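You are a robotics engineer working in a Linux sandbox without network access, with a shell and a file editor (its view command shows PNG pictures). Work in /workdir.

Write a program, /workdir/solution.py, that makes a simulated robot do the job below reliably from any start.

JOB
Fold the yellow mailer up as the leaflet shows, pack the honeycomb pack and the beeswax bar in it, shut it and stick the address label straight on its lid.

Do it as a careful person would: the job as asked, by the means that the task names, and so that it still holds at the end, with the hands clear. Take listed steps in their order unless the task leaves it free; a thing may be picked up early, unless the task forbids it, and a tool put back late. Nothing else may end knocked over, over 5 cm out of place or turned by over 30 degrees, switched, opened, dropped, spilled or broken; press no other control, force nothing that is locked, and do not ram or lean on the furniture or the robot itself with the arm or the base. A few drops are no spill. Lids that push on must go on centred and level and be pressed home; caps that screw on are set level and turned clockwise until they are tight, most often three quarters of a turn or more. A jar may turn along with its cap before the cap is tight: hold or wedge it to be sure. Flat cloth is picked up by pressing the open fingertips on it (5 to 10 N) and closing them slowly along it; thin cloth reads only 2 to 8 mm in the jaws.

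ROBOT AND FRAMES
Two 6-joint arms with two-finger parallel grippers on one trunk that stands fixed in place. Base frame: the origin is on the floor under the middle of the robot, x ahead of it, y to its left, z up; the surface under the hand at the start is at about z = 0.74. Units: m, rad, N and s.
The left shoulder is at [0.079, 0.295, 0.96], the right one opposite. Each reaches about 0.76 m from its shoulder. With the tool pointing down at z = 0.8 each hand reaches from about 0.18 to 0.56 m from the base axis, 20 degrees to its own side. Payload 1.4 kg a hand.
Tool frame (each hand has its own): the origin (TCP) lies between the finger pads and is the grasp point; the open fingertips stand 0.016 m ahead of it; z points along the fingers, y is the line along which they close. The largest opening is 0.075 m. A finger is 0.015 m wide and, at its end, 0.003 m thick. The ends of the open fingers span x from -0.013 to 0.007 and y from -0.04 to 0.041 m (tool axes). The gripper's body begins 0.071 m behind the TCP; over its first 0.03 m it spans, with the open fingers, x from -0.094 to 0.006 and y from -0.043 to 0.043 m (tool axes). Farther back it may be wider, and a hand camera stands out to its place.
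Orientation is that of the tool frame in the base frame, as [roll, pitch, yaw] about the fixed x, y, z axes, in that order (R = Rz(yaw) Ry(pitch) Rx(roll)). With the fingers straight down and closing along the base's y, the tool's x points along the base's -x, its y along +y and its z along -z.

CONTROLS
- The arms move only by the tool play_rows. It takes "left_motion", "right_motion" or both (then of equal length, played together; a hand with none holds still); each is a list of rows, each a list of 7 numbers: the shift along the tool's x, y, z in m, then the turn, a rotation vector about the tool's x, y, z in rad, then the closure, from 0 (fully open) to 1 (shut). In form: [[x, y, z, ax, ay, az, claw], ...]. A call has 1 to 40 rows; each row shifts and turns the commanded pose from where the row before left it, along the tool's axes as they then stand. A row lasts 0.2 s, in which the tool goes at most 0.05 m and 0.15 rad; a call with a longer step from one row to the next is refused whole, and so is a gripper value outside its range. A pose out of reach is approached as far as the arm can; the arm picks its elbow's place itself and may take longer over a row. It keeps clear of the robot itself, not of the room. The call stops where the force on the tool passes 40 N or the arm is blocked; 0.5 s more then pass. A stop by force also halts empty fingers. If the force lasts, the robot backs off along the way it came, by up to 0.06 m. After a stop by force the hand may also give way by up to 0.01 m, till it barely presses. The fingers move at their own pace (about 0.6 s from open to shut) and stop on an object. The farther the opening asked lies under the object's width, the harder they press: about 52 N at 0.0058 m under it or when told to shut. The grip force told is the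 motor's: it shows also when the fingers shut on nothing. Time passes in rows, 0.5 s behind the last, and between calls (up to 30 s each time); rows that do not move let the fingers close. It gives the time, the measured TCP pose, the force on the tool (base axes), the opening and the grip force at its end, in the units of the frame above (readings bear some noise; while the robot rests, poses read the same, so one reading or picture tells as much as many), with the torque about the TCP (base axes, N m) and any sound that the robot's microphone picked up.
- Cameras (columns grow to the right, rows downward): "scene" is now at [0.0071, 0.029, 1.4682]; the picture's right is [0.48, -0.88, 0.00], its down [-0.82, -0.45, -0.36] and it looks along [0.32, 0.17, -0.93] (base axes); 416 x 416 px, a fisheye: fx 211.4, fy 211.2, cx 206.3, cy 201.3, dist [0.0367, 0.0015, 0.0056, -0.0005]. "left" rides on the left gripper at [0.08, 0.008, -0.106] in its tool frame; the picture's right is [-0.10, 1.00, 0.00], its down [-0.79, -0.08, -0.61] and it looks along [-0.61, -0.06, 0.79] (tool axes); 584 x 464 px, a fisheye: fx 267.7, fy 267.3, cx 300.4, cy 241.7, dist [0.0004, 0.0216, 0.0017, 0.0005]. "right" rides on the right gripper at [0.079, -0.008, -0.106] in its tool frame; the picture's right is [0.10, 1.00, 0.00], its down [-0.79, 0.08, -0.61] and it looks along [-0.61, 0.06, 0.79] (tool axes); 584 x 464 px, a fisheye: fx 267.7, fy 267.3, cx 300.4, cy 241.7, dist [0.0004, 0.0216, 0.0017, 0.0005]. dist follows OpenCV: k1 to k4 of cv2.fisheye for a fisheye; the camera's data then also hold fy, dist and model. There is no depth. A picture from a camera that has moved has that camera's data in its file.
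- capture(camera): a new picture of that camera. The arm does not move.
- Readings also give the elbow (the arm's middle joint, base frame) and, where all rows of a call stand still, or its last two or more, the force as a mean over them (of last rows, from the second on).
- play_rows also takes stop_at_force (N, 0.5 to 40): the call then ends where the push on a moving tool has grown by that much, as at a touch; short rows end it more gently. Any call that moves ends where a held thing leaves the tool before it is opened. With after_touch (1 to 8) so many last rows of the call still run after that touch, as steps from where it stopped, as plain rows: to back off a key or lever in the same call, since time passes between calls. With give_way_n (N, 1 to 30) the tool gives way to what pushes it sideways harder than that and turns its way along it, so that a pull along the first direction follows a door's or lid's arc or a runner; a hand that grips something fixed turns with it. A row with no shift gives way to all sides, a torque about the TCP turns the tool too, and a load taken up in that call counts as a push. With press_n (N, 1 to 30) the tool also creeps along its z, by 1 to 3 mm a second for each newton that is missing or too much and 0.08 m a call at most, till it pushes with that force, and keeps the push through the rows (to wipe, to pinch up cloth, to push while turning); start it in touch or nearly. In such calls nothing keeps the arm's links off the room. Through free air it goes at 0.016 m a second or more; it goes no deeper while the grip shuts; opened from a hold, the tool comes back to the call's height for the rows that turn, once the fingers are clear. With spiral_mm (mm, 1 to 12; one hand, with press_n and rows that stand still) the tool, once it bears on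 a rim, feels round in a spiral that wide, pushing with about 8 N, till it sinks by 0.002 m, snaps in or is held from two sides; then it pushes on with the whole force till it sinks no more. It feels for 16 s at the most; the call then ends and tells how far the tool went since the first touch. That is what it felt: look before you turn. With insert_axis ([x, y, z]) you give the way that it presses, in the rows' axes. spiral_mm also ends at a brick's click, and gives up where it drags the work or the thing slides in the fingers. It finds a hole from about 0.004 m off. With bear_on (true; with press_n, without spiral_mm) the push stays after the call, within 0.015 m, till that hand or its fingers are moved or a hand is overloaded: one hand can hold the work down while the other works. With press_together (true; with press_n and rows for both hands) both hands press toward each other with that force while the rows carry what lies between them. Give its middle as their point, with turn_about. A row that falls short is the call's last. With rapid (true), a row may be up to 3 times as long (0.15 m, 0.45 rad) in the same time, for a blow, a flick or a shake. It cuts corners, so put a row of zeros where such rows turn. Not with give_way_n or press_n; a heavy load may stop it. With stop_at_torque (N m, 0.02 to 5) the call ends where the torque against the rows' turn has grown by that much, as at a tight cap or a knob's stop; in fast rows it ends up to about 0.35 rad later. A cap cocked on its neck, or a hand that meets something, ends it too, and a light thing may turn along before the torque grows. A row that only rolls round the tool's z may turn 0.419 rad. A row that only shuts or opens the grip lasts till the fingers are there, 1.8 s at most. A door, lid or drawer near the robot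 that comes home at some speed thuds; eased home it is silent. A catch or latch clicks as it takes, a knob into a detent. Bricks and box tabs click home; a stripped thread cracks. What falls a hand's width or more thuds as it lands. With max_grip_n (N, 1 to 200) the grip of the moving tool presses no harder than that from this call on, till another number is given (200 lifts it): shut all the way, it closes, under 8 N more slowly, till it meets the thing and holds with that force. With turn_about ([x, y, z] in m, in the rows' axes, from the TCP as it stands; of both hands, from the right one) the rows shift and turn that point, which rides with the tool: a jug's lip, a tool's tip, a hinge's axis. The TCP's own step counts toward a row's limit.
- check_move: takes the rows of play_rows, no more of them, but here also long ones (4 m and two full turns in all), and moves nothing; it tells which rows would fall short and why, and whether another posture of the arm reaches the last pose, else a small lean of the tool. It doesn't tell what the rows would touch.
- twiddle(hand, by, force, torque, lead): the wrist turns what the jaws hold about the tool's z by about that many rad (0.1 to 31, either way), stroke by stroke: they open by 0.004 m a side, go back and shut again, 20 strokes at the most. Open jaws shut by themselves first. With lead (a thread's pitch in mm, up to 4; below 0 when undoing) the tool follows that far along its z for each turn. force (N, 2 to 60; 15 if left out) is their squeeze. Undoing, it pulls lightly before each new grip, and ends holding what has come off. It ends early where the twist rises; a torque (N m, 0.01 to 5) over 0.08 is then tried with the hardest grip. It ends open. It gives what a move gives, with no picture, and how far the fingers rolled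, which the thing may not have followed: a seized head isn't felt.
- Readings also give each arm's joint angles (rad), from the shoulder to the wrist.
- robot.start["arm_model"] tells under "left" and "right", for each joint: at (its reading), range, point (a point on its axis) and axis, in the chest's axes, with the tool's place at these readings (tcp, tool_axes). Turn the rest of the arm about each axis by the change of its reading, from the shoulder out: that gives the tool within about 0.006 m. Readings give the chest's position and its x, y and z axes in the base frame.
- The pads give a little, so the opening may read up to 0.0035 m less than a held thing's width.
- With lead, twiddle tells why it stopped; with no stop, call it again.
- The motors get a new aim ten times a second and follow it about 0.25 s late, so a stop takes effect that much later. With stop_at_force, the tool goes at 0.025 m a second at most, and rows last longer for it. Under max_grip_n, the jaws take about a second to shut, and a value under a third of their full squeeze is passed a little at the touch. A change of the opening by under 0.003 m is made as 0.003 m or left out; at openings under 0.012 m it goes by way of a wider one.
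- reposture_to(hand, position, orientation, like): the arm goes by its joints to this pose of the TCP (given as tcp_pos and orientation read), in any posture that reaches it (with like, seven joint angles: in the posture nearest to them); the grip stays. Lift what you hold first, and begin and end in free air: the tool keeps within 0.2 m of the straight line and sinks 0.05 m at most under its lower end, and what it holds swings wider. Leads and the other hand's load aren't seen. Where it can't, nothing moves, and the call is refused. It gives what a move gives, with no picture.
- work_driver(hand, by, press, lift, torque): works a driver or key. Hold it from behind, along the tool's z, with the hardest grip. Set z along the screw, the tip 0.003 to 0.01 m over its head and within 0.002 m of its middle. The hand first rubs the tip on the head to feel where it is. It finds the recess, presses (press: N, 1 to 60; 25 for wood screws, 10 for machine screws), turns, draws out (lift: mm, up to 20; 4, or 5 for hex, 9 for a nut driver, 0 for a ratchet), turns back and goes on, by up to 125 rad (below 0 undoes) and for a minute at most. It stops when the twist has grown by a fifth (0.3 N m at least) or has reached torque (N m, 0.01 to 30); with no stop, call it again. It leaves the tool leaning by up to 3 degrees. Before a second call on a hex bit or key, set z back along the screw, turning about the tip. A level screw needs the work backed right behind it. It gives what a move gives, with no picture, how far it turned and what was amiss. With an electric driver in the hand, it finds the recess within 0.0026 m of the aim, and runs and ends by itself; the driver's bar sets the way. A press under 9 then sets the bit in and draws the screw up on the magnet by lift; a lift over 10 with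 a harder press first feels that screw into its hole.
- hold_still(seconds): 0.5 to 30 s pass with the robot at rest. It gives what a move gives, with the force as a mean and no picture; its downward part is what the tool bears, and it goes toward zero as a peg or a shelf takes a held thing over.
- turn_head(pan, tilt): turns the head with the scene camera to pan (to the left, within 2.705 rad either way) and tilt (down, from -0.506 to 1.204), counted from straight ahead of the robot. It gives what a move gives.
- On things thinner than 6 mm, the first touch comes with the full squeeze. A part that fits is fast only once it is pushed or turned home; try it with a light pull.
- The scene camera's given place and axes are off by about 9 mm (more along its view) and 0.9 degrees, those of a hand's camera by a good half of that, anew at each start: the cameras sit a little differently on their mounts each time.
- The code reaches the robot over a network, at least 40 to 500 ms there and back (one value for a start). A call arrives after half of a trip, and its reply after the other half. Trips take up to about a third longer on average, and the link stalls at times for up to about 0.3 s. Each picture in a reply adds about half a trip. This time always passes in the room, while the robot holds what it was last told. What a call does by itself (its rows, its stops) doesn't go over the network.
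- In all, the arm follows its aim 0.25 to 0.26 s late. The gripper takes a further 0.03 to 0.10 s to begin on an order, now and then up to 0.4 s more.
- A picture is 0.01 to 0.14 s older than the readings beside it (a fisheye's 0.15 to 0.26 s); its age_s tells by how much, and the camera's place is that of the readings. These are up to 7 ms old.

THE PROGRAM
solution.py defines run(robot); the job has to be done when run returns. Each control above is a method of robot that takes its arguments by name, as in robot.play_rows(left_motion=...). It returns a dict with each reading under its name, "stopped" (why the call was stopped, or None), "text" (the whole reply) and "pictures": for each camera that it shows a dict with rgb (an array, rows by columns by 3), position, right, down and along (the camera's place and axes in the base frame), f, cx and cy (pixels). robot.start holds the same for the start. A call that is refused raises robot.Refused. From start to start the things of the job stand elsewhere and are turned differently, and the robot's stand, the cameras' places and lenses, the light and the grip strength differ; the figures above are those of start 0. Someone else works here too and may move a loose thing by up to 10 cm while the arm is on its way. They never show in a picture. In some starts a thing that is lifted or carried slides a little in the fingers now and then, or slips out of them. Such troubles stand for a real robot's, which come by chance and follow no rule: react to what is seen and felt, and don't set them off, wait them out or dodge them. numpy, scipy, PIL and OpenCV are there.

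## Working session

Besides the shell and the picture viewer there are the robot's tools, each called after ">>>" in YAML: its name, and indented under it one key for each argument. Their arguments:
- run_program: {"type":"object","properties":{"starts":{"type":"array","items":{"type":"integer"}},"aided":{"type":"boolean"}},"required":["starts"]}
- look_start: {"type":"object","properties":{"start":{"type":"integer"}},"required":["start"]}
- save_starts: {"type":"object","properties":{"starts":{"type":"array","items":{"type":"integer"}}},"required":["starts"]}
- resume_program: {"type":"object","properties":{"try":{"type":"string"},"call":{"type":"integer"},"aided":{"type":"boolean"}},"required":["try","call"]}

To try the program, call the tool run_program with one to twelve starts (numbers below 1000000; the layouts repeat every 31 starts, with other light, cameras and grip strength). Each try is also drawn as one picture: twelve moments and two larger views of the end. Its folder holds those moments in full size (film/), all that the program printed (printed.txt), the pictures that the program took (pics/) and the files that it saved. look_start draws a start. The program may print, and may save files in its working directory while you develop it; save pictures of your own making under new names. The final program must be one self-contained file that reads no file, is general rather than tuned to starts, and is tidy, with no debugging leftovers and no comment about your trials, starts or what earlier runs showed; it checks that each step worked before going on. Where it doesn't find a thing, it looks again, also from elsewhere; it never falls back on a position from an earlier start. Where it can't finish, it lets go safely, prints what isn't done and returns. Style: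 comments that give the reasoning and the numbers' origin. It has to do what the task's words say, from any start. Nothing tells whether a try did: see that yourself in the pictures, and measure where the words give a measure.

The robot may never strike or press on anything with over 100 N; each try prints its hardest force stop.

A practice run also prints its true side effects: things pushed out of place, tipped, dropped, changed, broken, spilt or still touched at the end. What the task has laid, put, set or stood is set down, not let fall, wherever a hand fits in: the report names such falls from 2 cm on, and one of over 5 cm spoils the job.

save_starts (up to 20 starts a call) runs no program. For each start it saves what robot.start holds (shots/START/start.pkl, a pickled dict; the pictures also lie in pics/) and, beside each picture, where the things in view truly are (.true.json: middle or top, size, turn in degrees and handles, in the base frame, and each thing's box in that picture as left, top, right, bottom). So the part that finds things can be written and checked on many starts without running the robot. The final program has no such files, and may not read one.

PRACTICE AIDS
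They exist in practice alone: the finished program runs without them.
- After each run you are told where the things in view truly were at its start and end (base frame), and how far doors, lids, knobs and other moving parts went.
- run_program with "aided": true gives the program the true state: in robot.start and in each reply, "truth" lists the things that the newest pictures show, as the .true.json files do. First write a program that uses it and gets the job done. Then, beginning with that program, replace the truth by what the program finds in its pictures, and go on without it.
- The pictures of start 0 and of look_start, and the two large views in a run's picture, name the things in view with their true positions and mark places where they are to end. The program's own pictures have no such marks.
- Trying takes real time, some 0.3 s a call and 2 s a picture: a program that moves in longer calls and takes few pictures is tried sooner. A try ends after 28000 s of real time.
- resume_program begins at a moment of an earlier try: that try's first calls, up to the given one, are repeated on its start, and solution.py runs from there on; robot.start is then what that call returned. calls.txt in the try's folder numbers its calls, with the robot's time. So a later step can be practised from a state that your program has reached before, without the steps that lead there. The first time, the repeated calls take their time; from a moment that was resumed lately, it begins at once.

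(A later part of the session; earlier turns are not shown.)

```bash
cd /workdir/dev; sed -n 1,470p p_job.py
```

```text
# Card creeps under load: in this many seconds a fold that is held has set as far as it will.
SETTLE = 7.0
# friction of card on the table
SLIDING = 0.5


def sprung(angle):
    """Where a crease comes to rest after a fold to this angle. A right angle thus takes a fold of about 160 degrees."""
    return max(0.6 * (angle - 13), 0)


def chain(side, *angles):
    """The angles of a side's three creases."""
    return {f"{side} {name}": angle for name, angle in zip(("outer", "top", "inner"), angles)}


# a side that is locked, one that has been rolled but has sprung open, and one that lies flat
LOCKED, LOOSE, FLAT = (90, 90, 90), (52, 42, 66), (0, 0, 0)
# How a side is curled up: x and z of the inner fingertip, the hand's lean, its opening and its push. The tip lifts the edge and goes up
# the outer wall. Over the top the jaws open, so that it rides down the inner wall while the outer finger keeps the outer wall upright.
CURL = [(205, 19, 35, 0, 2), (194, 34, 35, 0, 2), (178, 47, 35, 0, 2), (150, 66, 38, 0), (120, 77, 40, 15), (98, 78, 40, 35),
        (79, 73, 32, 58), (64, 62, 18, 70), (60, 50, 6, 70), (60, 40, 0, 58), (60, 31, 0, 43), (61, 24, 0, 39), (73, 15, 0, 27)]


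class Job(Worker):
    """The steps of the job. Places on the mailer are in its own axes, in mm."""

    def __init__(self, robot):
        super().__init__(robot)
        self.stations, self.route = {}, None
        # the farthest that the lid and the tuck flap have been folded
        self.most = {"lid": 0, "tuck": 0}

    def steps(self):
        """The ears are folded while the walls beside them leave room for a hand; the order is otherwise the leaflet's."""
        step = lambda action, *args, states=(): partial(self.attempt, partial(action, *args), *states)
        fold = lambda panel, *action: step(*action, states=[{panel: angle} for angle in (90, 45, 20, 0)])
        failures = [{"back": back, **chain("left", *side)} for back, side in ((46, LOOSE), (46, FLAT), (20, FLAT), (0, FLAT))]
        return [("find the things", self.survey),
                ("slide the blank into reach", self.prepare),
                ("fold the right back ear", fold("right back ear", self.back_ear, "right")),
                ("fold the front wall", fold("front", self.front)),
                ("fold the left front ear", fold("left front ear", self.front_ear, "left")),
                ("fold the left back ear", fold("left back ear", self.back_ear, "left")),
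                ("fold the right front ear", fold("right front ear", self.front_ear, "right")),
                ("raise the back wall and lock the left side", partial(self.lock, self.left_wall, {"back": 90, **chain("left", *LOCKED)}, *failures)),
                ("lock the right side", partial(self.lock, self.right_wall, *[chain("right", *side) for side in (LOCKED, LOOSE, FLAT)])),
                ("pack the goods", self.pack),
                ("fold the right wing", fold("right wing", self.wing, "right")),
                ("fold the left wing", fold("left wing", self.wing, "left")),
                ("fold the tuck flap", step(self.tuck)),
                ("shut the lid", step(self.close)),
                ("turn the box for the label", self.turn_box),
                ("stick the label on", self.label)]

    def attempt(self, action, *states):
        """Do a step, look at the outcome, and try again if need be. states: how the card is to stand, and how else it may."""
        for _ in range(4):
            try:
                action()
                trouble = None
            except Upset as upset:
                trouble = upset
            self.look(*states)
            if states[0].items() <= self.box.angles.items() if states else trouble is None:
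                return
            print("RETRY", trouble, states and {name: self.box.angles[name] for name in states[0]})  # dev
        raise Unfinished(trouble or "the card springs back")

    def lock(self, action, *states):
        """Only the clicks of its two tabs tell a side that is locked from one that merely stands."""
        clicks = self.rig.clicks
        for _ in range(3):
            self.attempt(action, *states)
            if self.rig.clicks >= clicks + 2:
                return
        print("A side stands, but its tabs were not heard to click.")

    # ---- making room

    def survey(self):
        for hand in HANDS:
            self.rig.anchor(hand)
        self.rig.robot.turn_head(pan=0, tilt=1.2)
        self.calibrate(8)
        view = self.look()
        for name in THINGS:
            self.find(name, view)
        self.table = table = Table(view, [self.box, *self.things.values()])
        fixed, loose = [self.things["feeder"], self.things["label"]], [self.things[name] for name in GOODS]
        # both hands reach all folds with the mailer 0.39 to 0.44 m ahead; the left hand does most at the lid
        flat = table.station(FLAT_WORK, fixed, loose, (0.4, 0), (0.03, 0.08))
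        self.stations = {"flat": flat, "roll": table.station(ROLL_WORK, fixed, [], (flat.x, flat.y), (0.03, 0.05)),
                         "lid": table.station(LID_WORK, fixed, [], (0.39, 0.07), (0.02, 0.02))}
        self.route = Route(table, fixed, loose, flat)
        self.planned(view)  # dev

    def prepare(self):
        """The errors of the readings change with the posture, so they are measured once more where the work is done."""
        self.attempt(partial(self.bring, 0.008, 2.5))
        self.calibrate(6)

    def aside(self, name, used):
        """A place for one of the goods, clear of the others and of some cells (used: the distance from them). With its length
        pointing ahead, 0.31 to 0.43 m from the left shoulder and at least 0.36 m ahead, every kind of grip reaches it."""
        thing, shoulder = self.things[name], self.arms["left"].point[0, :2]
        room = np.minimum.reduce([used - 0.07, self.table.clearance(self.besides(name)) - 0.08, self.table.inside - 0.065, np.zeros_like(used)])
        reach = np.maximum(np.abs(np.linalg.norm(RASTER - shoulder, axis=2) - 0.37) - 0.06, 0)
        cost = 20 * (reach - 2 * room) + 6 * np.maximum(0.36 - RASTER[..., 0], 0) + np.linalg.norm(RASTER - [thing.x, thing.y], axis=2)
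        return Thing(*RASTER.reshape(-1, 2)[cost.argmin()], 0, thing.size)

    def clear_way(self):
        """Goods that lie where the blank or the hands have to go are set down farther out."""
        used = [body for box in self.route.poses(self.box) for body in box.bodies()]
        used += [placed(work, box) for work, box in zip((FLAT_WORK[len(BLANK):], ROLL_WORK, LID_WORK), self.stations.values())]
        used = distance(fill(used))
        for name in sorted(GOODS, key=lambda name: -self.things[name].y):
            clear = lambda thing: look_up(used, thing.points()).min() > 0.012
            if not clear(self.things[name]):
                goal = self.aside(name, used)
                self.shift(name, lambda: goal, lambda thing: clear(thing) or near(thing, goal, 0.015, 180))

    def bring(self, metres=0.025, degrees=6):
        """Slide the blank to its station, stroke by stroke, unless it lies that near it."""
        for _ in range(14):
            self.clear_way()
            if near(self.box, self.stations["flat"], metres, degrees):
                return
            poses = self.route.poses(self.box)
            # the rest of the way in equal strokes of up to 60 degrees or 18 cm
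            strokes = np.ceil((len(poses) - 1) / 6)
            self.drag(poses[:int(np.ceil((len(poses) - 1) / strokes)) + 1])
            self.look()
            # a close hit leaves the most room, but is not worth more than a few strokes
            if len(poses) == 2:
                metres, degrees = min(metres * 1.5, 0.025), min(degrees * 1.5, 6)
        raise Unfinished("the blank could not be slid into place")

    def drag(self, poses, force=8.0):
        """Slide the blank through some poses. One hand's fingertips cannot turn it, so both hands press, far apart."""
        tracks = np.array([placed(self.box.spots(), box) for box in poses])
        free = self.table.clearance([self.things["feeder"], self.things["label"]])
        spare = np.minimum(look_up(self.table.inside, tracks).min(0) - 0.02, look_up(free, tracks).min(0) - 0.09)
        cost = {}
        for hand, arm in self.arms.items():
            # an upright hand works from 0.27 to 0.46 m from its shoulder; farther out it has to lean
            reach = np.linalg.norm((tracks - arm.point[0])[..., :2], axis=2)
            short = np.minimum.reduce([spare, reach.min(0) - 0.27, tracks[..., 0].min(0) - 0.28, spare * 0])
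            cost[hand] = np.maximum(reach.max(0) - 0.46, 0) ** 2 * 8 - 10 * short
        between = (tracks[:, :, None, 1] - tracks[:, None, :, 1]).min(0)
        score = np.minimum(between, 0.22) - 0.1 * between - cost["left"][:, None] - cost["right"]
        paths = {}
        for hand, spot in zip(HANDS, np.unravel_index(np.argmax(score), score.shape)):
            room, turns = self.room(hand, beside=[]), [tool(SIGN[hand] * Y, -X, 15, pitch) for pitch in range(0, 51, 3)]
            paths[hand] = [room.best((Aim(p, R, 1, corner(R)) for R in turns), lambda aim: [aim, aim.but(UP * 0.02)]) for p in tracks[:, spot]]
        for hand in HANDS:
            self.travel(hand, paths[hand][0].but(UP * 0.02))
        if self.moved():
            return
        self.rig.move({hand: [path[0].but(-UP * 0.002), path[0].but(push=-UP * force)] for hand, path in paths.items()}, step=0.01)

        def pull(a, b):
            # The soft arms would trail by a centimetre or two, so friction is fed forward. Not all of it, though:
            # to fall short is mended by going on, while to overshoot would start a swing to and fro.
            way = (b.p - a.p) / max(np.linalg.norm(b.p - a.p), 0.002)
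            return b.but(push=(0.7 * SLIDING * way - UP) * force)

        self.rig.move({hand: [pull(a, b) for a, b in zip(path, path[1:])] for hand, path in paths.items()}, step=0.012, rest=1)
        self.box = goal = poses[-1]
        self.show("dragged", *HANDS)  # dev
        # the card creeps under the fingertips and falls a tenth behind; on the last stroke the hands go on by what is missing
        ends = {hand: path[-1] for hand, path in paths.items()}
        for metres, degrees in ((0.03, 12), (0.018, 7), (0.012, 5)) if near(goal, self.stations["flat"], 0.001, 0.1) else ():
            # if the miss is large or does not shrink, the fingertips are slipping, and a new stroke does better
            if not self.glance(self.eyes.view()) or near(self.box, goal, 0.004, 1.2) or not near(self.box, goal, metres, degrees):
                break
            farther = {hand: aim.but(p=goal.p(*self.box.local(aim.p))) for hand, aim in ends.items()}
            if any(self.arms[hand].posture(aim) is None for hand, aim in farther.items()):
                break
            self.rig.move({hand: [pull(ends[hand], aim)] for hand, aim in farther.items()}, step=0.008, rest=1)
            self.box, ends = goal, farther
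        self.rig.move({hand: [aim.but(push=-UP * force), aim, aim.but(UP * 0.03)] for hand, aim in ends.items()})

    # ---- folds that begin flat on the table

    def hold(self, hand, spots, work, folds=()):
        """Pin the card to the table at one of some spots, leaning so as to leave room for the other hand's aims (work)
        and for the card on its way (folds). 18 N give the card a hold of 9 N on the table."""
        poses = self.pressing(hand, [self.box.p(*spot, CARD) for spot in spots])
        # a later spot in the list counts as 8 degrees more of lean
        ranked = sorted(((np.degrees(np.arccos(-aim.R[2, 2])) + 8 * k, aim) for aims in poses for k, aim in enumerate(aims)), key=lambda pair: pair[0])
        aim = self.room(hand, folds, work).best([aim for _, aim in ranked], lambda aim: [aim, aim.but(UP * 0.02)])
        print("hold", self.box.local(aim.p), aim.R[:, 2], aim.R[:, 0])  # dev
        self.travel(hand, aim.but(UP * 0.02))
        self.confirm()
        self.press(hand, aim, 18)
        # a leaning fingertip takes the card along by some millimetres as it comes to bear
        self.glance(self.eyes.view())

    def against(self, hand, *path, **options):
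        """Push along the table while the hand that holds the card pushes back as hard, so that the card stays put."""
        other = self.arms[OTHER[hand]].aim
        back = [other.but(push=np.r_[-aim.push[:2], other.push[2]]) for aim in path]
        self.rig.move({hand: path, OTHER[hand]: back}, **options)

    def swing(self, hand, name, hinge, camera, least, marks):
        """Gives aims for the outer finger of the half open hand along an arc about a crease that lies on the table. They push
        toward the crease (push) and round it (drive). The hand is pitched just enough to reach the arc's marks."""

        def arc(pitch, angle, radius, push=0.0, lean=10, opening=30, drive=0.0):
            out = self.box.R @ [*PANELS[name][2], 0]
            R = tool(-out, self.box.R @ camera, lean, pitch)
            c, s = np.cos(np.radians(angle)), np.sin(np.radians(angle))
            along, normal = out * c + UP * s, out * s - UP * c
            p = self.box.p(*hinge, CARD / 2) + (along * radius + normal * CARD / 2) / 1000
            return Aim(p, R, claw(opening), fingertip(R, out, opening), -along * push - normal * drive)

        return partial(arc, self.room(hand, beside=[], but=[name]).best(range(least, 51, 3), lambda pitch: [arc(pitch, *mark) for mark in marks]))

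    def crack(self, hand, arc, length, top, push):
        """A flat panel leaves no gap for a finger. Its edge is lifted by friction, which sets the crease by about 10 degrees.
        Gives the table's height as the finger has felt it."""
        arm, start = self.arms[hand], arc(0, length + 8)
        self.travel(hand, start.but(UP * 0.025))
        for push, deep in ((push, 0.002), (push * 1.15, 0.0035), (push * 1.15, 0.005)):
            self.rig.go(hand, start.but(UP * 0.02), start.but(UP * 0.012), step=0.006)
            level = self.touch(hand, start)
            # the finger stays on the table while the push grows, or it would ride over the edge
            self.against(hand, start.but(level - UP * deep), *[arc(0, length - 1, push).but(level - UP * deep * part) for part in (1, 0.85, 0.7, 0.55)])
            self.show("pushed", hand, OTHER[hand])  # dev
            self.against(hand, arc(0, length - 1, push).but(level),
                         *[arc(a, length - 1, push).but(level + UP * (0.001 + a / 12000)) for a in np.linspace(5, top, 7)])
            self.show("cracked", hand)  # dev
            # with no edge to bear on, the push carries the finger on
            slipped = (arm.where() - arm.aim.p) @ unit(arm.aim.push) > 0.0085
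            self.against(hand, arc(top, length + 7).but(level), arc(top / 2, length + 9).but(level))
            if not slipped:
                break
        return level

    def over_fold(self, hand, name, arc, radius, angle, drive=0, force=None):
        """The finger, once under a panel, takes it over the top and lets it come back. If it is to bear down with some
        force at the end, each newton that is missing there stands for 1.2 degrees that are missing."""
        path = [arc(a, radius, 0, np.clip(32 - a / 5, 10, 20), 30, drive) for a in np.linspace(60, angle, 9)]
        self.against(hand, arc(48, radius - 1, 1, 20, 30, drive), *path, step=0.012)
        self.show("folded", hand)  # dev
        if force and self.arms[hand].force[2] < force:
            self.against(hand, arc(angle + min(1.2 * (force - self.arms[hand].force[2]), 9), radius, 0, 10, 30, drive), rest=1)
            self.show("farther", hand)  # dev
        self.rig.wait(SETTLE)
        self.against(hand, *[arc(a, radius + 2) for a in np.linspace(angle - 10, 70, 5)], step=0.02)
        self.rig.go(hand, self.arms[hand].aim.but(UP * 0.03))
        self.box.angles[name] = 90

    def back_ear(self, side):
        self.bring()
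        s, name, length, radius, angle = SIGN[side], side + " back ear", 53.8, 42, 157
        marks = [(0, length + 7, 0, 20), (45, radius, 0, 20), (90, radius), (130, radius), (angle, radius)]
        arc, level = self.swing(side, name, (s * 94.7, 82), -Y, 10, marks), np.zeros(3)
        self.hold(OTHER[side], [(-s * 55, 25), (-s * 70, 30)], [arc(*mark) for mark in marks], [{name: a} for a in np.linspace(0, angle, 16)])
        if self.box.angles[name] == 0:
            # an upright blade meets the edge with its whole end, which grips best
            level = self.crack(side, self.swing(side, name, (s * 94.7, 82), -Y, 0, [(0, length + 9), (42, length)]), length, 42, 8)
        else:
            self.travel(side, arc(0, length + 12, 0, 20).but(UP * 0.03))
        self.rig.go(side, arc(0, length + 5, 0, 20).but(level + UP * 0.002), step=0.008, rest=1)
        self.against(side, *[arc(a, length - 4 - a / 4, 3.5, 20).but(level + UP * 0.002) for a in range(0, 37, 6)], step=0.01)
        self.show("raised", side)  # dev
        self.over_fold(side, name, arc, radius, angle)

    def crack_side(self, side):
        """The finger takes the inner wall's edge between its two tabs. A push of over 9 N would buckle the innermost crease
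        first; that would then take all of the roll, and the tabs would stay short of the floor."""
        s, marks = SIGN[side], [(0, 70), (52, 61)]
        if self.box.angles[side + " top"] == 0:
            arc = self.swing(side, side + " inner", (s * 157, -7), -Y, 0, marks)
            self.hold(OTHER[side], [(-s * 20, 0), (-s * 40, 0)], [arc(*mark) for mark in marks])
            self.crack(side, arc, 61, 52, 7.5)
            self.rig.go(side, self.arms[side].aim.but(UP * 0.02))
            self.box.angles[side + " top"] = 10
            self.show("let", side)  # dev
            self.look()

    def on_ear(self, side, back, pitch, opening):
        """The hand astride a back ear that is folded in, with the back wall at some angle."""
        name = side + " back ear"
        p = self.box.on(name, (SIGN[side] * 130.7, 93, 0), {"back": back, name: 90})[0]
        return Aim(p, self.box.R @ tool(X, -Y, 0, pitch), claw(opening))

    def least_pitch(self, side):
        return self.room(side, beside=[], but=PANELS).best(range(0, 31, 3), lambda pitch: [self.on_ear(side, self.box.angles["back"], pitch, 30)])

    def crack_front(self):
        """The front wall's crease is too stiff for a lift by friction. So the left hand pins the wall to the table,
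        and the right hand swings all the rest of the blank up by an ear."""
        pitch, angle = self.least_pitch("right"), 42
        hinge, turn = lambda: self.box.p(0, -59, CARD / 2), lambda a: rot(self.box.R @ X * np.radians(a))
        tipped = lambda *angles: [self.on_ear("right", 0, pitch, 0).turned(hinge(), turn(a)) for a in np.linspace(*angles)]
        self.hold("left", [(-15, -81)], tipped(0, angle, 3), [(placed(FACES["floor"], self.box) - hinge()) @ turn(angle + 5).T + hinge()])
        self.pinch("right", self.on_ear("right", 0, pitch, 30))
        pin = self.arms["left"].aim.but(push=np.zeros(3))
        self.rig.go("right", *tipped(0, angle, 13), step=0.012, rest=12)
        self.show("tipped", "left", "right")  # dev
        # the pin goes before the blank is laid back, or the crease would be bent flat again
        self.rig.go("right", *tipped(angle, 20, 4), step=0.02)
        self.rig.go("left", pin, pin.but(UP * 0.035))
        self.rig.go("right", *tipped(20, 0, 4), step=0.015)
        self.box.angles["front"] = 20
        self.let_go("right")
        self.look()

    def front(self):
        self.bring()
        if self.box.angles["front"] == 0:
            self.crack_front()
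            self.bring()
        radius, angle = 45.5, 152
        marks = [(0, 64, 0, 25, 50), (0, radius, 0, 25, 50), (45, radius, 0, 20), (90, radius), (130, radius), (angle, radius)]
        arc = self.swing("left", "front", (-62, -59), -X, 18, marks)
        self.hold("right", [(40, 22), (60, 22)], [arc(*mark) for mark in marks], [{"front": a} for a in np.linspace(0, angle, 16)])
        self.travel("left", arc(*marks[0]).but(UP * 0.029))
        self.rig.go("left", arc(*marks[0]).but(UP * 0.004), step=0.01)
        self.against("left", arc(0, radius + 2, 1, 25, 50).but(UP * 0.004), step=0.008)
        self.against("left", *[arc(a, radius, 3, 25 - a / 8, 50 - a / 2, min(a / 5, 3)).but(UP * 0.003) for a in range(0, 37, 6)], step=0.01)
        self.show("raised", "left")  # dev
        # The crease yields at about 180 N mm, which is 4 N at the finger. Near the end the ears meet the floor, and 16 N take the
        # wall to 142 degrees; it then rests at 85. With less, the ears would stand too high for the sides to be rolled over them.
        self.over_fold("left", "front", arc, radius, angle, 4, 16)

    def front_ear(self, side):
        """The ear stands in the air, so the hand pinches it and turns it with the wrist. The wall is held a little short
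        of upright, which keeps the ear's lower edge off the floor."""
        self.bring()
        s, name, last = SIGN[side], side + " front ear", 156

        def aim(angle, opening=0):
            p, R = self.box.on(name, (s * 130.7, -96, 0), {"front": 87, name: angle})
            x, z = R[:, 0] * -s, R[:, 1]
            return Aim(p, np.c_[x, cross(z, x), z], claw(opening))

        # the wrist's range may not reach back to the ear's angle; the closing jaws then turn the ear the first bit
        now = self.box.angles[name] - 3
        astride = lambda angle: aim(angle, 45).but(p=aim(now).p)
        first = self.room(side, beside=[], but=[name, "front"]).best(np.arange(now, now + 43, 3), lambda angle: [astride(angle)])
        work = [astride(first)] + [aim(angle, 15) for angle in np.linspace(30, last, 13)]
        self.hold(OTHER[side], [(-s * 40, 22), (-s * 60, 22)], work, [{name: 45}, {name: 90}])
        self.pinch(side, astride(first), shut=aim(first))
        for angles in ((first, 90), (90, last)):
            self.rig.go(side, *[aim(angle) for angle in np.linspace(*angles, 7)], step=0.01, turn=0.14)
            self.show("ear", side)  # dev
            self.check_pinch(side)
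            self.box.angles[name] = sprung(angles[1])
        self.rig.wait(SETTLE)
        self.rig.go(side, *[aim(angle) for angle in np.linspace(last, 90, 6)], step=0.015, turn=0.14)
        self.box.angles[name] = 90
        self.let_go(side, 0.03)

    # ---- the side walls

    def raise_back(self):
        """A pinch is rigid and the wrist tilts only so far, so the hands take turns at the ears. The right one ends holding."""
        box, rest = self.box, 90 - self.box.angles["back"]
        turns = 1 if rest < 52 - self.least_pitch("right") else max(2, int(np.ceil(rest / (52 - max(map(self.least_pitch, HANDS))))))
        turn, side = rest / turns, HANDS[turns % 2]
        # the blade's sloping edge must stay off the lid
        first = max(47 - turn, *map(self.least_pitch, HANDS[-turns:]))
        for _ in range(turns):
            back = box.angles["back"]
            self.pinch(side, self.on_ear(side, back, first, 30))
            self.stow(OTHER[side])
            self.rig.go(side, *[self.on_ear(side, back + b, first + b, 0).but(push=-UP * 5) for b in np.linspace(0, turn, 9)], step=0.012)
            box.angles["back"] = back + turn
            self.show("up", side)  # dev
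            self.check_pinch(side)
            side = OTHER[side]

    def roll(self, side):
        """Curl a side's three panels up and over the ears, and squeeze them till the tabs click into the floor's slots."""
        s, arm, holder, clicks = SIGN[side], self.arms[side], self.arms[OTHER[side]], self.rig.clicks
        # the other hand, which pinches the far side, presses the box down and twists so as to press this side down too
        self.rig.go(OTHER[side], holder.aim.but(R=rot(self.box.R @ Y * s * 0.06) @ holder.aim.R, push=-UP * 10), rest=1)
        self.show("bear", OTHER[side])  # dev
        self.glance(self.eyes.view())
        held, inward = holder.where(), self.box.R @ (-s * X)

        def aim(x, z, lean, opening, push=0):
            # the box goes along with the soft hand that holds it; its first 3 mm spring back at once
            drift = (holder.where() - held) * [1, 1, 0]
            drift *= 1.3 * max(1 - 0.003 / (np.linalg.norm(drift) + 1e-9), 0)
            R = self.box.R @ tool(-s * X, -Y, lean, 30)
            return Aim(self.box.p(s * x, -14, z) + drift, R, claw(opening), fingertip(R, inward, opening), inward * push)

        if self.box.angles[side + " outer"]:
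            # a side that has sprung open again is taken from above
            self.travel(side, aim(104, 100, 18, 70))
            parts = [[(102, 62, 18, 70), (80, 60, 18, 70)], CURL[8:]]
        else:
            self.travel(side, aim(232, 34, 35, 0))
            self.rig.go(side, aim(229, 14, 35, 0), step=0.008)
            # the edge stands only 6 to 10 mm high, so the fingertips skim the table; their lowest corner is 1.7 mm under the aim
            level = self.touch(side, aim(229, 1.7, 35, 0))
            self.rig.go(side, aim(228, 3, 35, 0).but(level), aim(212, 3, 35, 0, 2).but(level), step=0.008)
            self.show("under", side)  # dev
            parts = [CURL[:3], CURL[3:7], CURL[7:]]
        for part in parts:
            self.rig.go(side, *[aim(*at) for at in part], step=0.008)
            self.show(str(part[-1][:2]), side, OTHER[side])  # dev
        for z, grip, force in ((10, 7, 18), (8, 7, 18), (8, 12, 25)):
            # only a pinch low down brings the tabs over the slots; three layers of card then read under 10.5 mm
            self.rig.go(side, aim(76, z + 1, 0, 26), aim(94.5, z, 0, 0), step=0.004, rest=3, max_grip_n=200)
            self.show("shut", side)  # dev
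            if 0.005 < arm.width < 0.0105 and not self.spoil(side):  # dev
            #final if 0.005 < arm.width < 0.0105:
                # a light grip lets the fingers slide, and they wipe the inner wall down into the slots
                self.rig.go(side, aim(94.5, z, 0, 0), rest=2, max_grip_n=grip)
                self.rig.go(side, aim(94.5, 4, 0, 0).but(push=arm.aim.R[:, 2] * force), step=0.004, rest=2)
                self.show("wiped", side)  # dev
                self.rig.go(side, aim(94.5, 6, 0, 0))
            if self.rig.clicks >= clicks + 2 or arm.width < 0.005:
                break
        self.box.angles.update(chain(side, *(LOCKED if self.rig.clicks > clicks else FLAT if arm.width < 0.005 else LOOSE)))
        self.rig.go(side, aim(82, 7, 0, 25), rest=2, max_grip_n=200)
        self.rig.go(side, aim(82, 75, 0, 25), rest=1)

    def left_wall(self):
        """The back wall would spring back, so it is held till the left side has locked its ear in."""
        self.bring()
        self.crack_side("left")
        self.raise_back()
        self.roll("left")

    def on_wall(self, box):
        return Aim(box.p(-94.5, -20, 34), box.R @ tool(X, -Y, 0, 30), claw(35))

    def slide(self, station="lid", metres=0.025, degrees=6):
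        """Unless the box is that near a station, pinch its left wall and slide it there."""
        goal = self.stations[station]
        if not near(self.box, goal, metres, degrees):
            self.pinch("left", self.on_wall(self.box), 0.045)
            self.rig.go("left", self.on_wall(goal).but(claw=1), step=0.012, turn=0.05, rest=1)
            self.box = self.box.at(goal.x, goal.y, goal.yaw)
            self.show("carried", "left")  # dev
            self.look()

    def right_wall(self):
        """The hand needs more room for this than for the flat work, so the box may first have to get away from the feeder."""
        self.slide("roll", 0.012, 3)
        self.crack_side("right")
        self.pinch("left", self.on_wall(self.box), 0.045)
        self.roll("right")

    # ---- the goods

    def grips(self, thing, opening):
        """Ways to hold a thing across its width, by pitch and by the side the camera is on."""
        return {(pitch, way): Aim(thing.p(0, 0, 7), rz(thing.yaw) @ tool(Y, way * X, 0, pitch), claw(opening), TIP + [0.006, 0, 0])
                for pitch in range(0, 41, 8) for way in (1, -1)}

    def nudge(self, name, goal):
        """Draw a thing that no grip reaches toward a goal, with a fingertip on its top."""
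        thing = self.things[name]
        top, wanted = thing.p(0, 0, thing.size[2]), thing.at(goal.x, goal.y, 0).p(0, 0, thing.size[2])
        end = wanted
        if thing.base == TABLE:
            free = np.minimum(self.table.clearance([self.box, *self.besides(name)]), self.table.inside)
            end = min((top + rz(turn) @ X * far for turn in range(0, 360, 15) for far in (0.05, 0.08, 0.11)),
                      key=lambda p: np.linalg.norm(p - wanted) + 5 * max(0.05 - look_up(free, np.linspace(top, p, 8)[3:]).min(), 0))
        over, start, stop, off = self.room("left", but=[name]).best(self.pressing("left", [top + UP * 0.025, top, end, end + UP * 0.025]))
```

```bash
cd /workdir/dev; cat p_box.py p_plan.py p_run.py
```

```text
# The blank as it lies flat, in mm: x to its right, y toward the lid, origin in the middle of the floor.
# Each panel: its parent, a point of its crease, the way it points from there, and its outline.
CARD = 2.6
PANELS = {
    "floor": (None, (0, 0), (0, 1), [(-98, -59), (98, -59), (98, 59), (-98, 59)]),
    "front": ("floor", (0, -59), (0, -1), [(-94.7, -59), (-94.7, -116.5), (94.7, -116.5), (94.7, -59)]),
    "back": ("floor", (0, 59), (0, 1), [(94.7, 59), (94.7, 117), (-94.7, 117), (-94.7, 59)]),
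    "lid": ("back", (0, 117), (0, 1), [(87, 117), (87, 231.7), (-87, 231.7), (-87, 117)]),
    "tuck": ("lid", (0, 231.7), (0, 1), [(82.5, 231.7), (82.5, 262), (80, 274), (74, 281), (64, 284), (-64, 284),
                                         (-74, 281), (-80, 274), (-82.5, 262), (-82.5, 231.7)]),
}
SIDE_PANELS = {
    "front ear": ("front", (94.7, -88), [(94.7, -114.8), (123, -113.2), (148.5, -100), (148.5, -62), (94.7, -62)]),
    "back ear": ("back", (94.7, 88), [(94.7, 62), (148.5, 62), (148.5, 100), (123, 113.2), (94.7, 114.8)]),
    "wing": ("lid", (87, 188), [(87, 119.5), (100, 123.5), (110, 131), (122, 146), (135.5, 168), (135.5, 209), (87, 225.5)]),
    "outer": ("floor", (98, 0), [(98, -60.5), (156, -60.5), (156, 60.5), (98, 60.5)]),
    "top": ("outer", (156, 0), [(156, -56.5), (163, -56.3), (163, 56.3), (156, 56.5)]),
    "inner": ("top", (163, 0), [(163, -56.3), (218, -53.5), (218, 53.5), (163, 56.3)]),
}
SIGN = {"left": -1, "right": 1}
for _side, _s in SIGN.items():
    for _name, (_parent, _at, _outline) in SIDE_PANELS.items():
        PANELS[f"{_side} {_name}"] = (f"{_side} {_parent}" if _parent in SIDE_PANELS else _parent, (_s * _at[0], _at[1]), (_s, 0),
                                      [(_s * x, y) for x, y in _outline[::_s]])
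SLABS = [(name, np.array([(x, y, z) for x, y in outline for z in (-CARD / 2, CARD / 2)])) for name, (*_, outline) in PANELS.items()]
SLABS += [(side + " inner", block((s * 218, s * 220.5), (t * 21, t * 41), (-CARD / 2, CARD / 2))) for side, s in SIGN.items() for t in (-1, 1)]
FACES = {name: skin([(x, y, z) for x, y in panel[3] for z in (-0.1, 0.1)], 5) for name, panel in PANELS.items()}


class Box:
    """Where the mailer is and how far each crease is folded (degrees)."""

    def __init__(self, x, y, yaw, angles=None):
        self.x, self.y, self.yaw = x, y, yaw
        self.angles = dict.fromkeys(PANELS, 0.0) if angles is None else dict(angles)

    @property
    def R(self):
        return rz(self.yaw)

    def p(self, x, y, z):
        """A place given in the mailer's axes (mm over the table), in the base frame."""
        return np.array([self.x, self.y, TABLE]) + self.R @ np.array([x, y, z], float) / 1000

    def local(self, p):
        return self.R.T @ (p - [self.x, self.y, TABLE]) * 1000

    def frames(self, angles=None):
        """For each panel the turn and shift that take the flat card's middle plane to the mailer's axes."""
        angles = {**self.angles, **(angles or {})}
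        frames = {"floor": (np.eye(3), np.array([0, 0, CARD / 2]))}
        for name, (parent, at, out, _) in PANELS.items():
            if parent:
                R, t = frames[parent]
                Q, at = rot(np.array([out[1], -out[0], 0]) * np.radians(angles[name])), np.array([*at, 0])
                frames[name] = (R @ Q, t + R @ (at - Q @ at))
        return frames

    def on(self, name, point, angles=None):
        """A point of a panel (as given on the flat blank) and the panel's axes, in the base frame."""
        R, t = self.frames(angles)[name]
        return self.p(*(R @ np.array(point, float) + t)), self.R @ R

    def at(self, x, y, yaw, **angles):
        return Box(x, y, yaw, {**self.angles, **angles})

    def bodies(self):
        """The corners of each convex part, in the base frame."""
        frames, R, middle = self.frames(), self.R, self.p(0, 0, 0)
        return [(corners @ frames[name][0].T + frames[name][1]) @ R.T / 1000 + middle for name, corners in SLABS]

    def standing(self, angles=None, but=()):
        """Points on all the card that stands clear of the table."""
        points = np.vstack([FACES[name] @ R.T + t for name, (R, t) in self.frames(angles).items() if name == "floor" or name not in but])
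        return points[points[:, 2] > 12] @ self.R.T / 1000 + self.p(0, 0, 0)

    def spots(self):
        """Places (mailer's axes) where a fingertip can press: on card that lies flat, away from edges and from what stands."""
        frames = self.frames()
        flat = np.zeros((420, 460), np.uint8)
        for name, (*_, outline) in PANELS.items():
            if frames[name][0][2, 2] > 0.99:
                cv2.fillPoly(flat, [np.int32(outline) + [230, 125]], 1)
        inside = cv2.distanceTransform(flat, cv2.DIST_L2, 5)
        spots = np.array([(x, y, CARD) for x in range(-210, 211, 15) for y in range(-105, 280, 15) if inside[y + 125, x + 230] > 22])
        standing = self.standing()
        if len(standing):
            tree = cKDTree((standing - self.p(0, 0, 0)) @ self.R[:, :2] * 1000)
            spots = spots[tree.query(spots[:, :2])[0] > 70]
        return spots


class Thing:
    """A block that stands on the table: its middle, the way its length points, and its size in mm."""

    def __init__(self, x, y, yaw, size, base=TABLE):
        self.x, self.y, self.yaw, self.size, self.base = x, y, yaw, size, base

    def p(self, x, y, z):
        return np.array([self.x, self.y, self.base]) + rz(self.yaw) @ np.array([x, y, z], float) / 1000

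    def at(self, x, y, yaw):
        return Thing(x, y, yaw, self.size, self.base)

    def bodies(self):
        length, width, height = self.size
        return [block((-length / 2, length / 2), (-width / 2, width / 2), (0, height)) @ rz(self.yaw).T / 1000 + self.p(0, 0, 0)]

    def points(self):
        return skin(self.bodies()[0], 0.006)


def patches(*rectangles):
    """Points 10 mm apart over some rectangles (x from, x to, y from, y to)."""
    return np.vstack([block(np.linspace(x0, x1, int(abs(x1 - x0) / 10) + 2), np.linspace(y0, y1, int((y1 - y0) / 10) + 2), [0])
                      for x0, x1, y0, y1 in rectangles])


def look_up(image, points):
    col, row = np.moveaxis(np.round(cells(points[..., :2])).astype(int), -1, 0)
    return image[np.clip(row, 0, image.shape[0] - 1), np.clip(col, 0, image.shape[1] - 1)]


def placed(points, box):
    return points @ box.R.T / 1000 + box.p(0, 0, 0)


# The room that each part of the work takes, in the mailer's axes: the card, and the parts of a hand that are lower than the
# feeder's top (on the right) or the goods' (on the left). The figures follow from the hand's shape and its aims.
BLANK = np.vstack([np.linspace([*a, 0], [*b, 0], 5) for *_, outline in PANELS.values() for a, b in zip(outline, outline[1:] + outline[:1])])
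FLAT_WORK = np.r_[BLANK, patches((140, 213, 60, 185), (-272, -218, -45, 50), (-190, -140, 60, 145))]
ROLL_WORK = patches((-130, 330, -65, 60), (220, 300, -168, -65), (218, 264, 60, 95))
LID_WORK = patches((-150, 150, -90, 90))
# The blank turns about a point 50 mm behind the floor's middle, where its enclosing circle is least.
PIVOT = np.array([0, 50, 0])


class Table:
    """The table's top and what stands on it besides the things of the job, as the scene camera shows it."""

    def __init__(self, view, known):
        opened = lambda mask: grown(~grown(~mask, 0.007), 0.007)
        blue = view.map("yellow") < -0.5
        _, parts, stats, _ = cv2.connectedComponentsWithStats(np.uint8(opened(blue)))
        top = fill([RASTER[blue & (parts > 0) & (stats[parts, cv2.CC_STAT_AREA] * CELL ** 2 > 0.01)]])
        self.inside = distance(~top)
        # card may hang over the front edge; behind the table's middle, whatever is not blue may be the leaflet
        self.other = opened(~blue & ~grown(view.covers(*known), 0.012) & (top | (RASTER[..., 0] > 0.5)))
        rim = RASTER[::4, ::4][(self.other & grown(~self.other, 0.012) & (RASTER[..., 0] < 0.8))[::4, ::4]]
        self.wall = np.vstack([np.c_[rim, np.full(len(rim), TABLE + z)] for z in np.arange(0, 0.28, 0.012)])

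    def clearance(self, things):
        """How far each cell is from the nearest obstacle; below 0 inside one."""
        taken = self.other | fill(body for thing in things for body in thing.bodies())
        return distance(taken) - distance(~taken)

    def station(self, work, fixed, loose, near, spread):
        """A place for the mailer, its front toward the robot: near a wanted one, with room for the work and on the table."""
        free, goods = self.clearance(fixed), [distance(fill(thing.bodies())) for thing in loose]

        def cost(box):
            points = placed(work, box)
            short = max(0.018 - look_up(free, points).min(), 0.025 - look_up(self.inside, box.p(0, -81, 0)), 0)
            return (np.sum(((np.array([box.x, box.y]) - near) / spread) ** 2) + (short / 0.004) ** 2
                    + sum(0.7 * (look_up(good, points).min() < 0.025) for good in goods))

        return min((Box(x, y, -90) for x in np.arange(0.38, 0.451, 0.005) for y in np.arange(-0.12, 0.261, 0.005)), key=cost)


class Route:
    """The cheapest ways to slide and turn the flat blank to a goal, on a grid of 2 cm and 10 degrees."""

    STEP = np.array([0.02, 0.02, 10])
    MOVES = np.array([move for move in np.ndindex(3, 3, 3) if move != (1, 1, 1)]) - 1
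    # a turn of 10 degrees takes the fingertips about 3 cm
    LENGTHS = np.linalg.norm(MOVES * [0.02, 0.02, 0.03], axis=1)

    def __init__(self, table, fixed, loose, goal):
        self.goal, self.first = goal, np.r_[goal.p(*PIVOT)[:2], goal.yaw] - self.STEP * [10, 18, 0]
        free, goods = table.clearance(fixed), distance(fill(body for thing in loose for body in thing.bodies()))
        middles = (np.stack(np.meshgrid(range(21), range(37), indexing="ij"), -1) * 0.02 + self.first[:2])
        cost = np.zeros((21, 37, 36))
        for k in range(36):
            points = middles[:, :, None] + ((BLANK - PIVOT) @ rz(goal.yaw + 10 * k).T)[:, :2] / 1000
            near = np.maximum(0.045 - look_up(free, points).min(2), 0) / 0.01
            hanging = np.maximum(np.mean(look_up(table.inside, points) == 0, 2) - 0.05, 0) / 0.05
            far = np.maximum(np.linalg.norm((middles - [0.43, 0]) * [1, 0.5], axis=2) - 0.08, 0) / 0.03
            cost[..., k] = 1 + near ** 3 + 1000 * np.mean(look_up(free, points) <= 0, 2) + hanging ** 2 + far ** 2 + (look_up(goods, points).min(2) < 0.03)
        cost[[0, -1]] = cost[:, [0, -1]] = 1e6
        self.cost, self.togo = cost, np.full(cost.shape, np.inf)
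        self.togo[10, 18, 0] = 0
        for _ in range(70):
            for move, length in zip(self.MOVES, self.LENGTHS):
                self.togo = np.minimum(self.togo, np.roll(self.togo, -move, (0, 1, 2)) + cost * length)

    def poses(self, box):
        """The blank's poses from where it is to the goal."""
        here = np.r_[box.p(*PIVOT)[:2], box.yaw]
        node, path = np.clip(np.round((here - self.first) / self.STEP).astype(int), [1, 1, -999], [19, 35, 999]), [here]
        index = lambda node: tuple(np.transpose(node % self.cost.shape))
        while self.togo[index(node)] > 0:
            node = node + self.MOVES[np.argmin(self.togo[index(node + self.MOVES)] + self.cost[index(node)] * self.LENGTHS)]
            path.append(self.first + node * self.STEP)
        path = np.array(path[:max(len(path) - 1, 1)] + [self.first + node * self.STEP])
        path[1:-1] = (path[:-2] + path[1:-1] + path[2:]) / 3
        return [box.at(*(np.array([x, y]) - (rz(yaw) @ PIVOT)[:2] / 1000), yaw) for x, y, yaw in path]


def run(robot):
    job = Job(robot)
    steps = job.steps()
    for k, (_, step) in enumerate(steps):
        try:
            step()
        except (Upset, Unfinished, robot.Refused) as trouble:
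            print(f"Stopped: {trouble}. Not done: {'; '.join(name for name, _ in steps[k:])}.")
            job.give_up()
            return
    print("The mailer is folded, packed, shut and labelled.")
```

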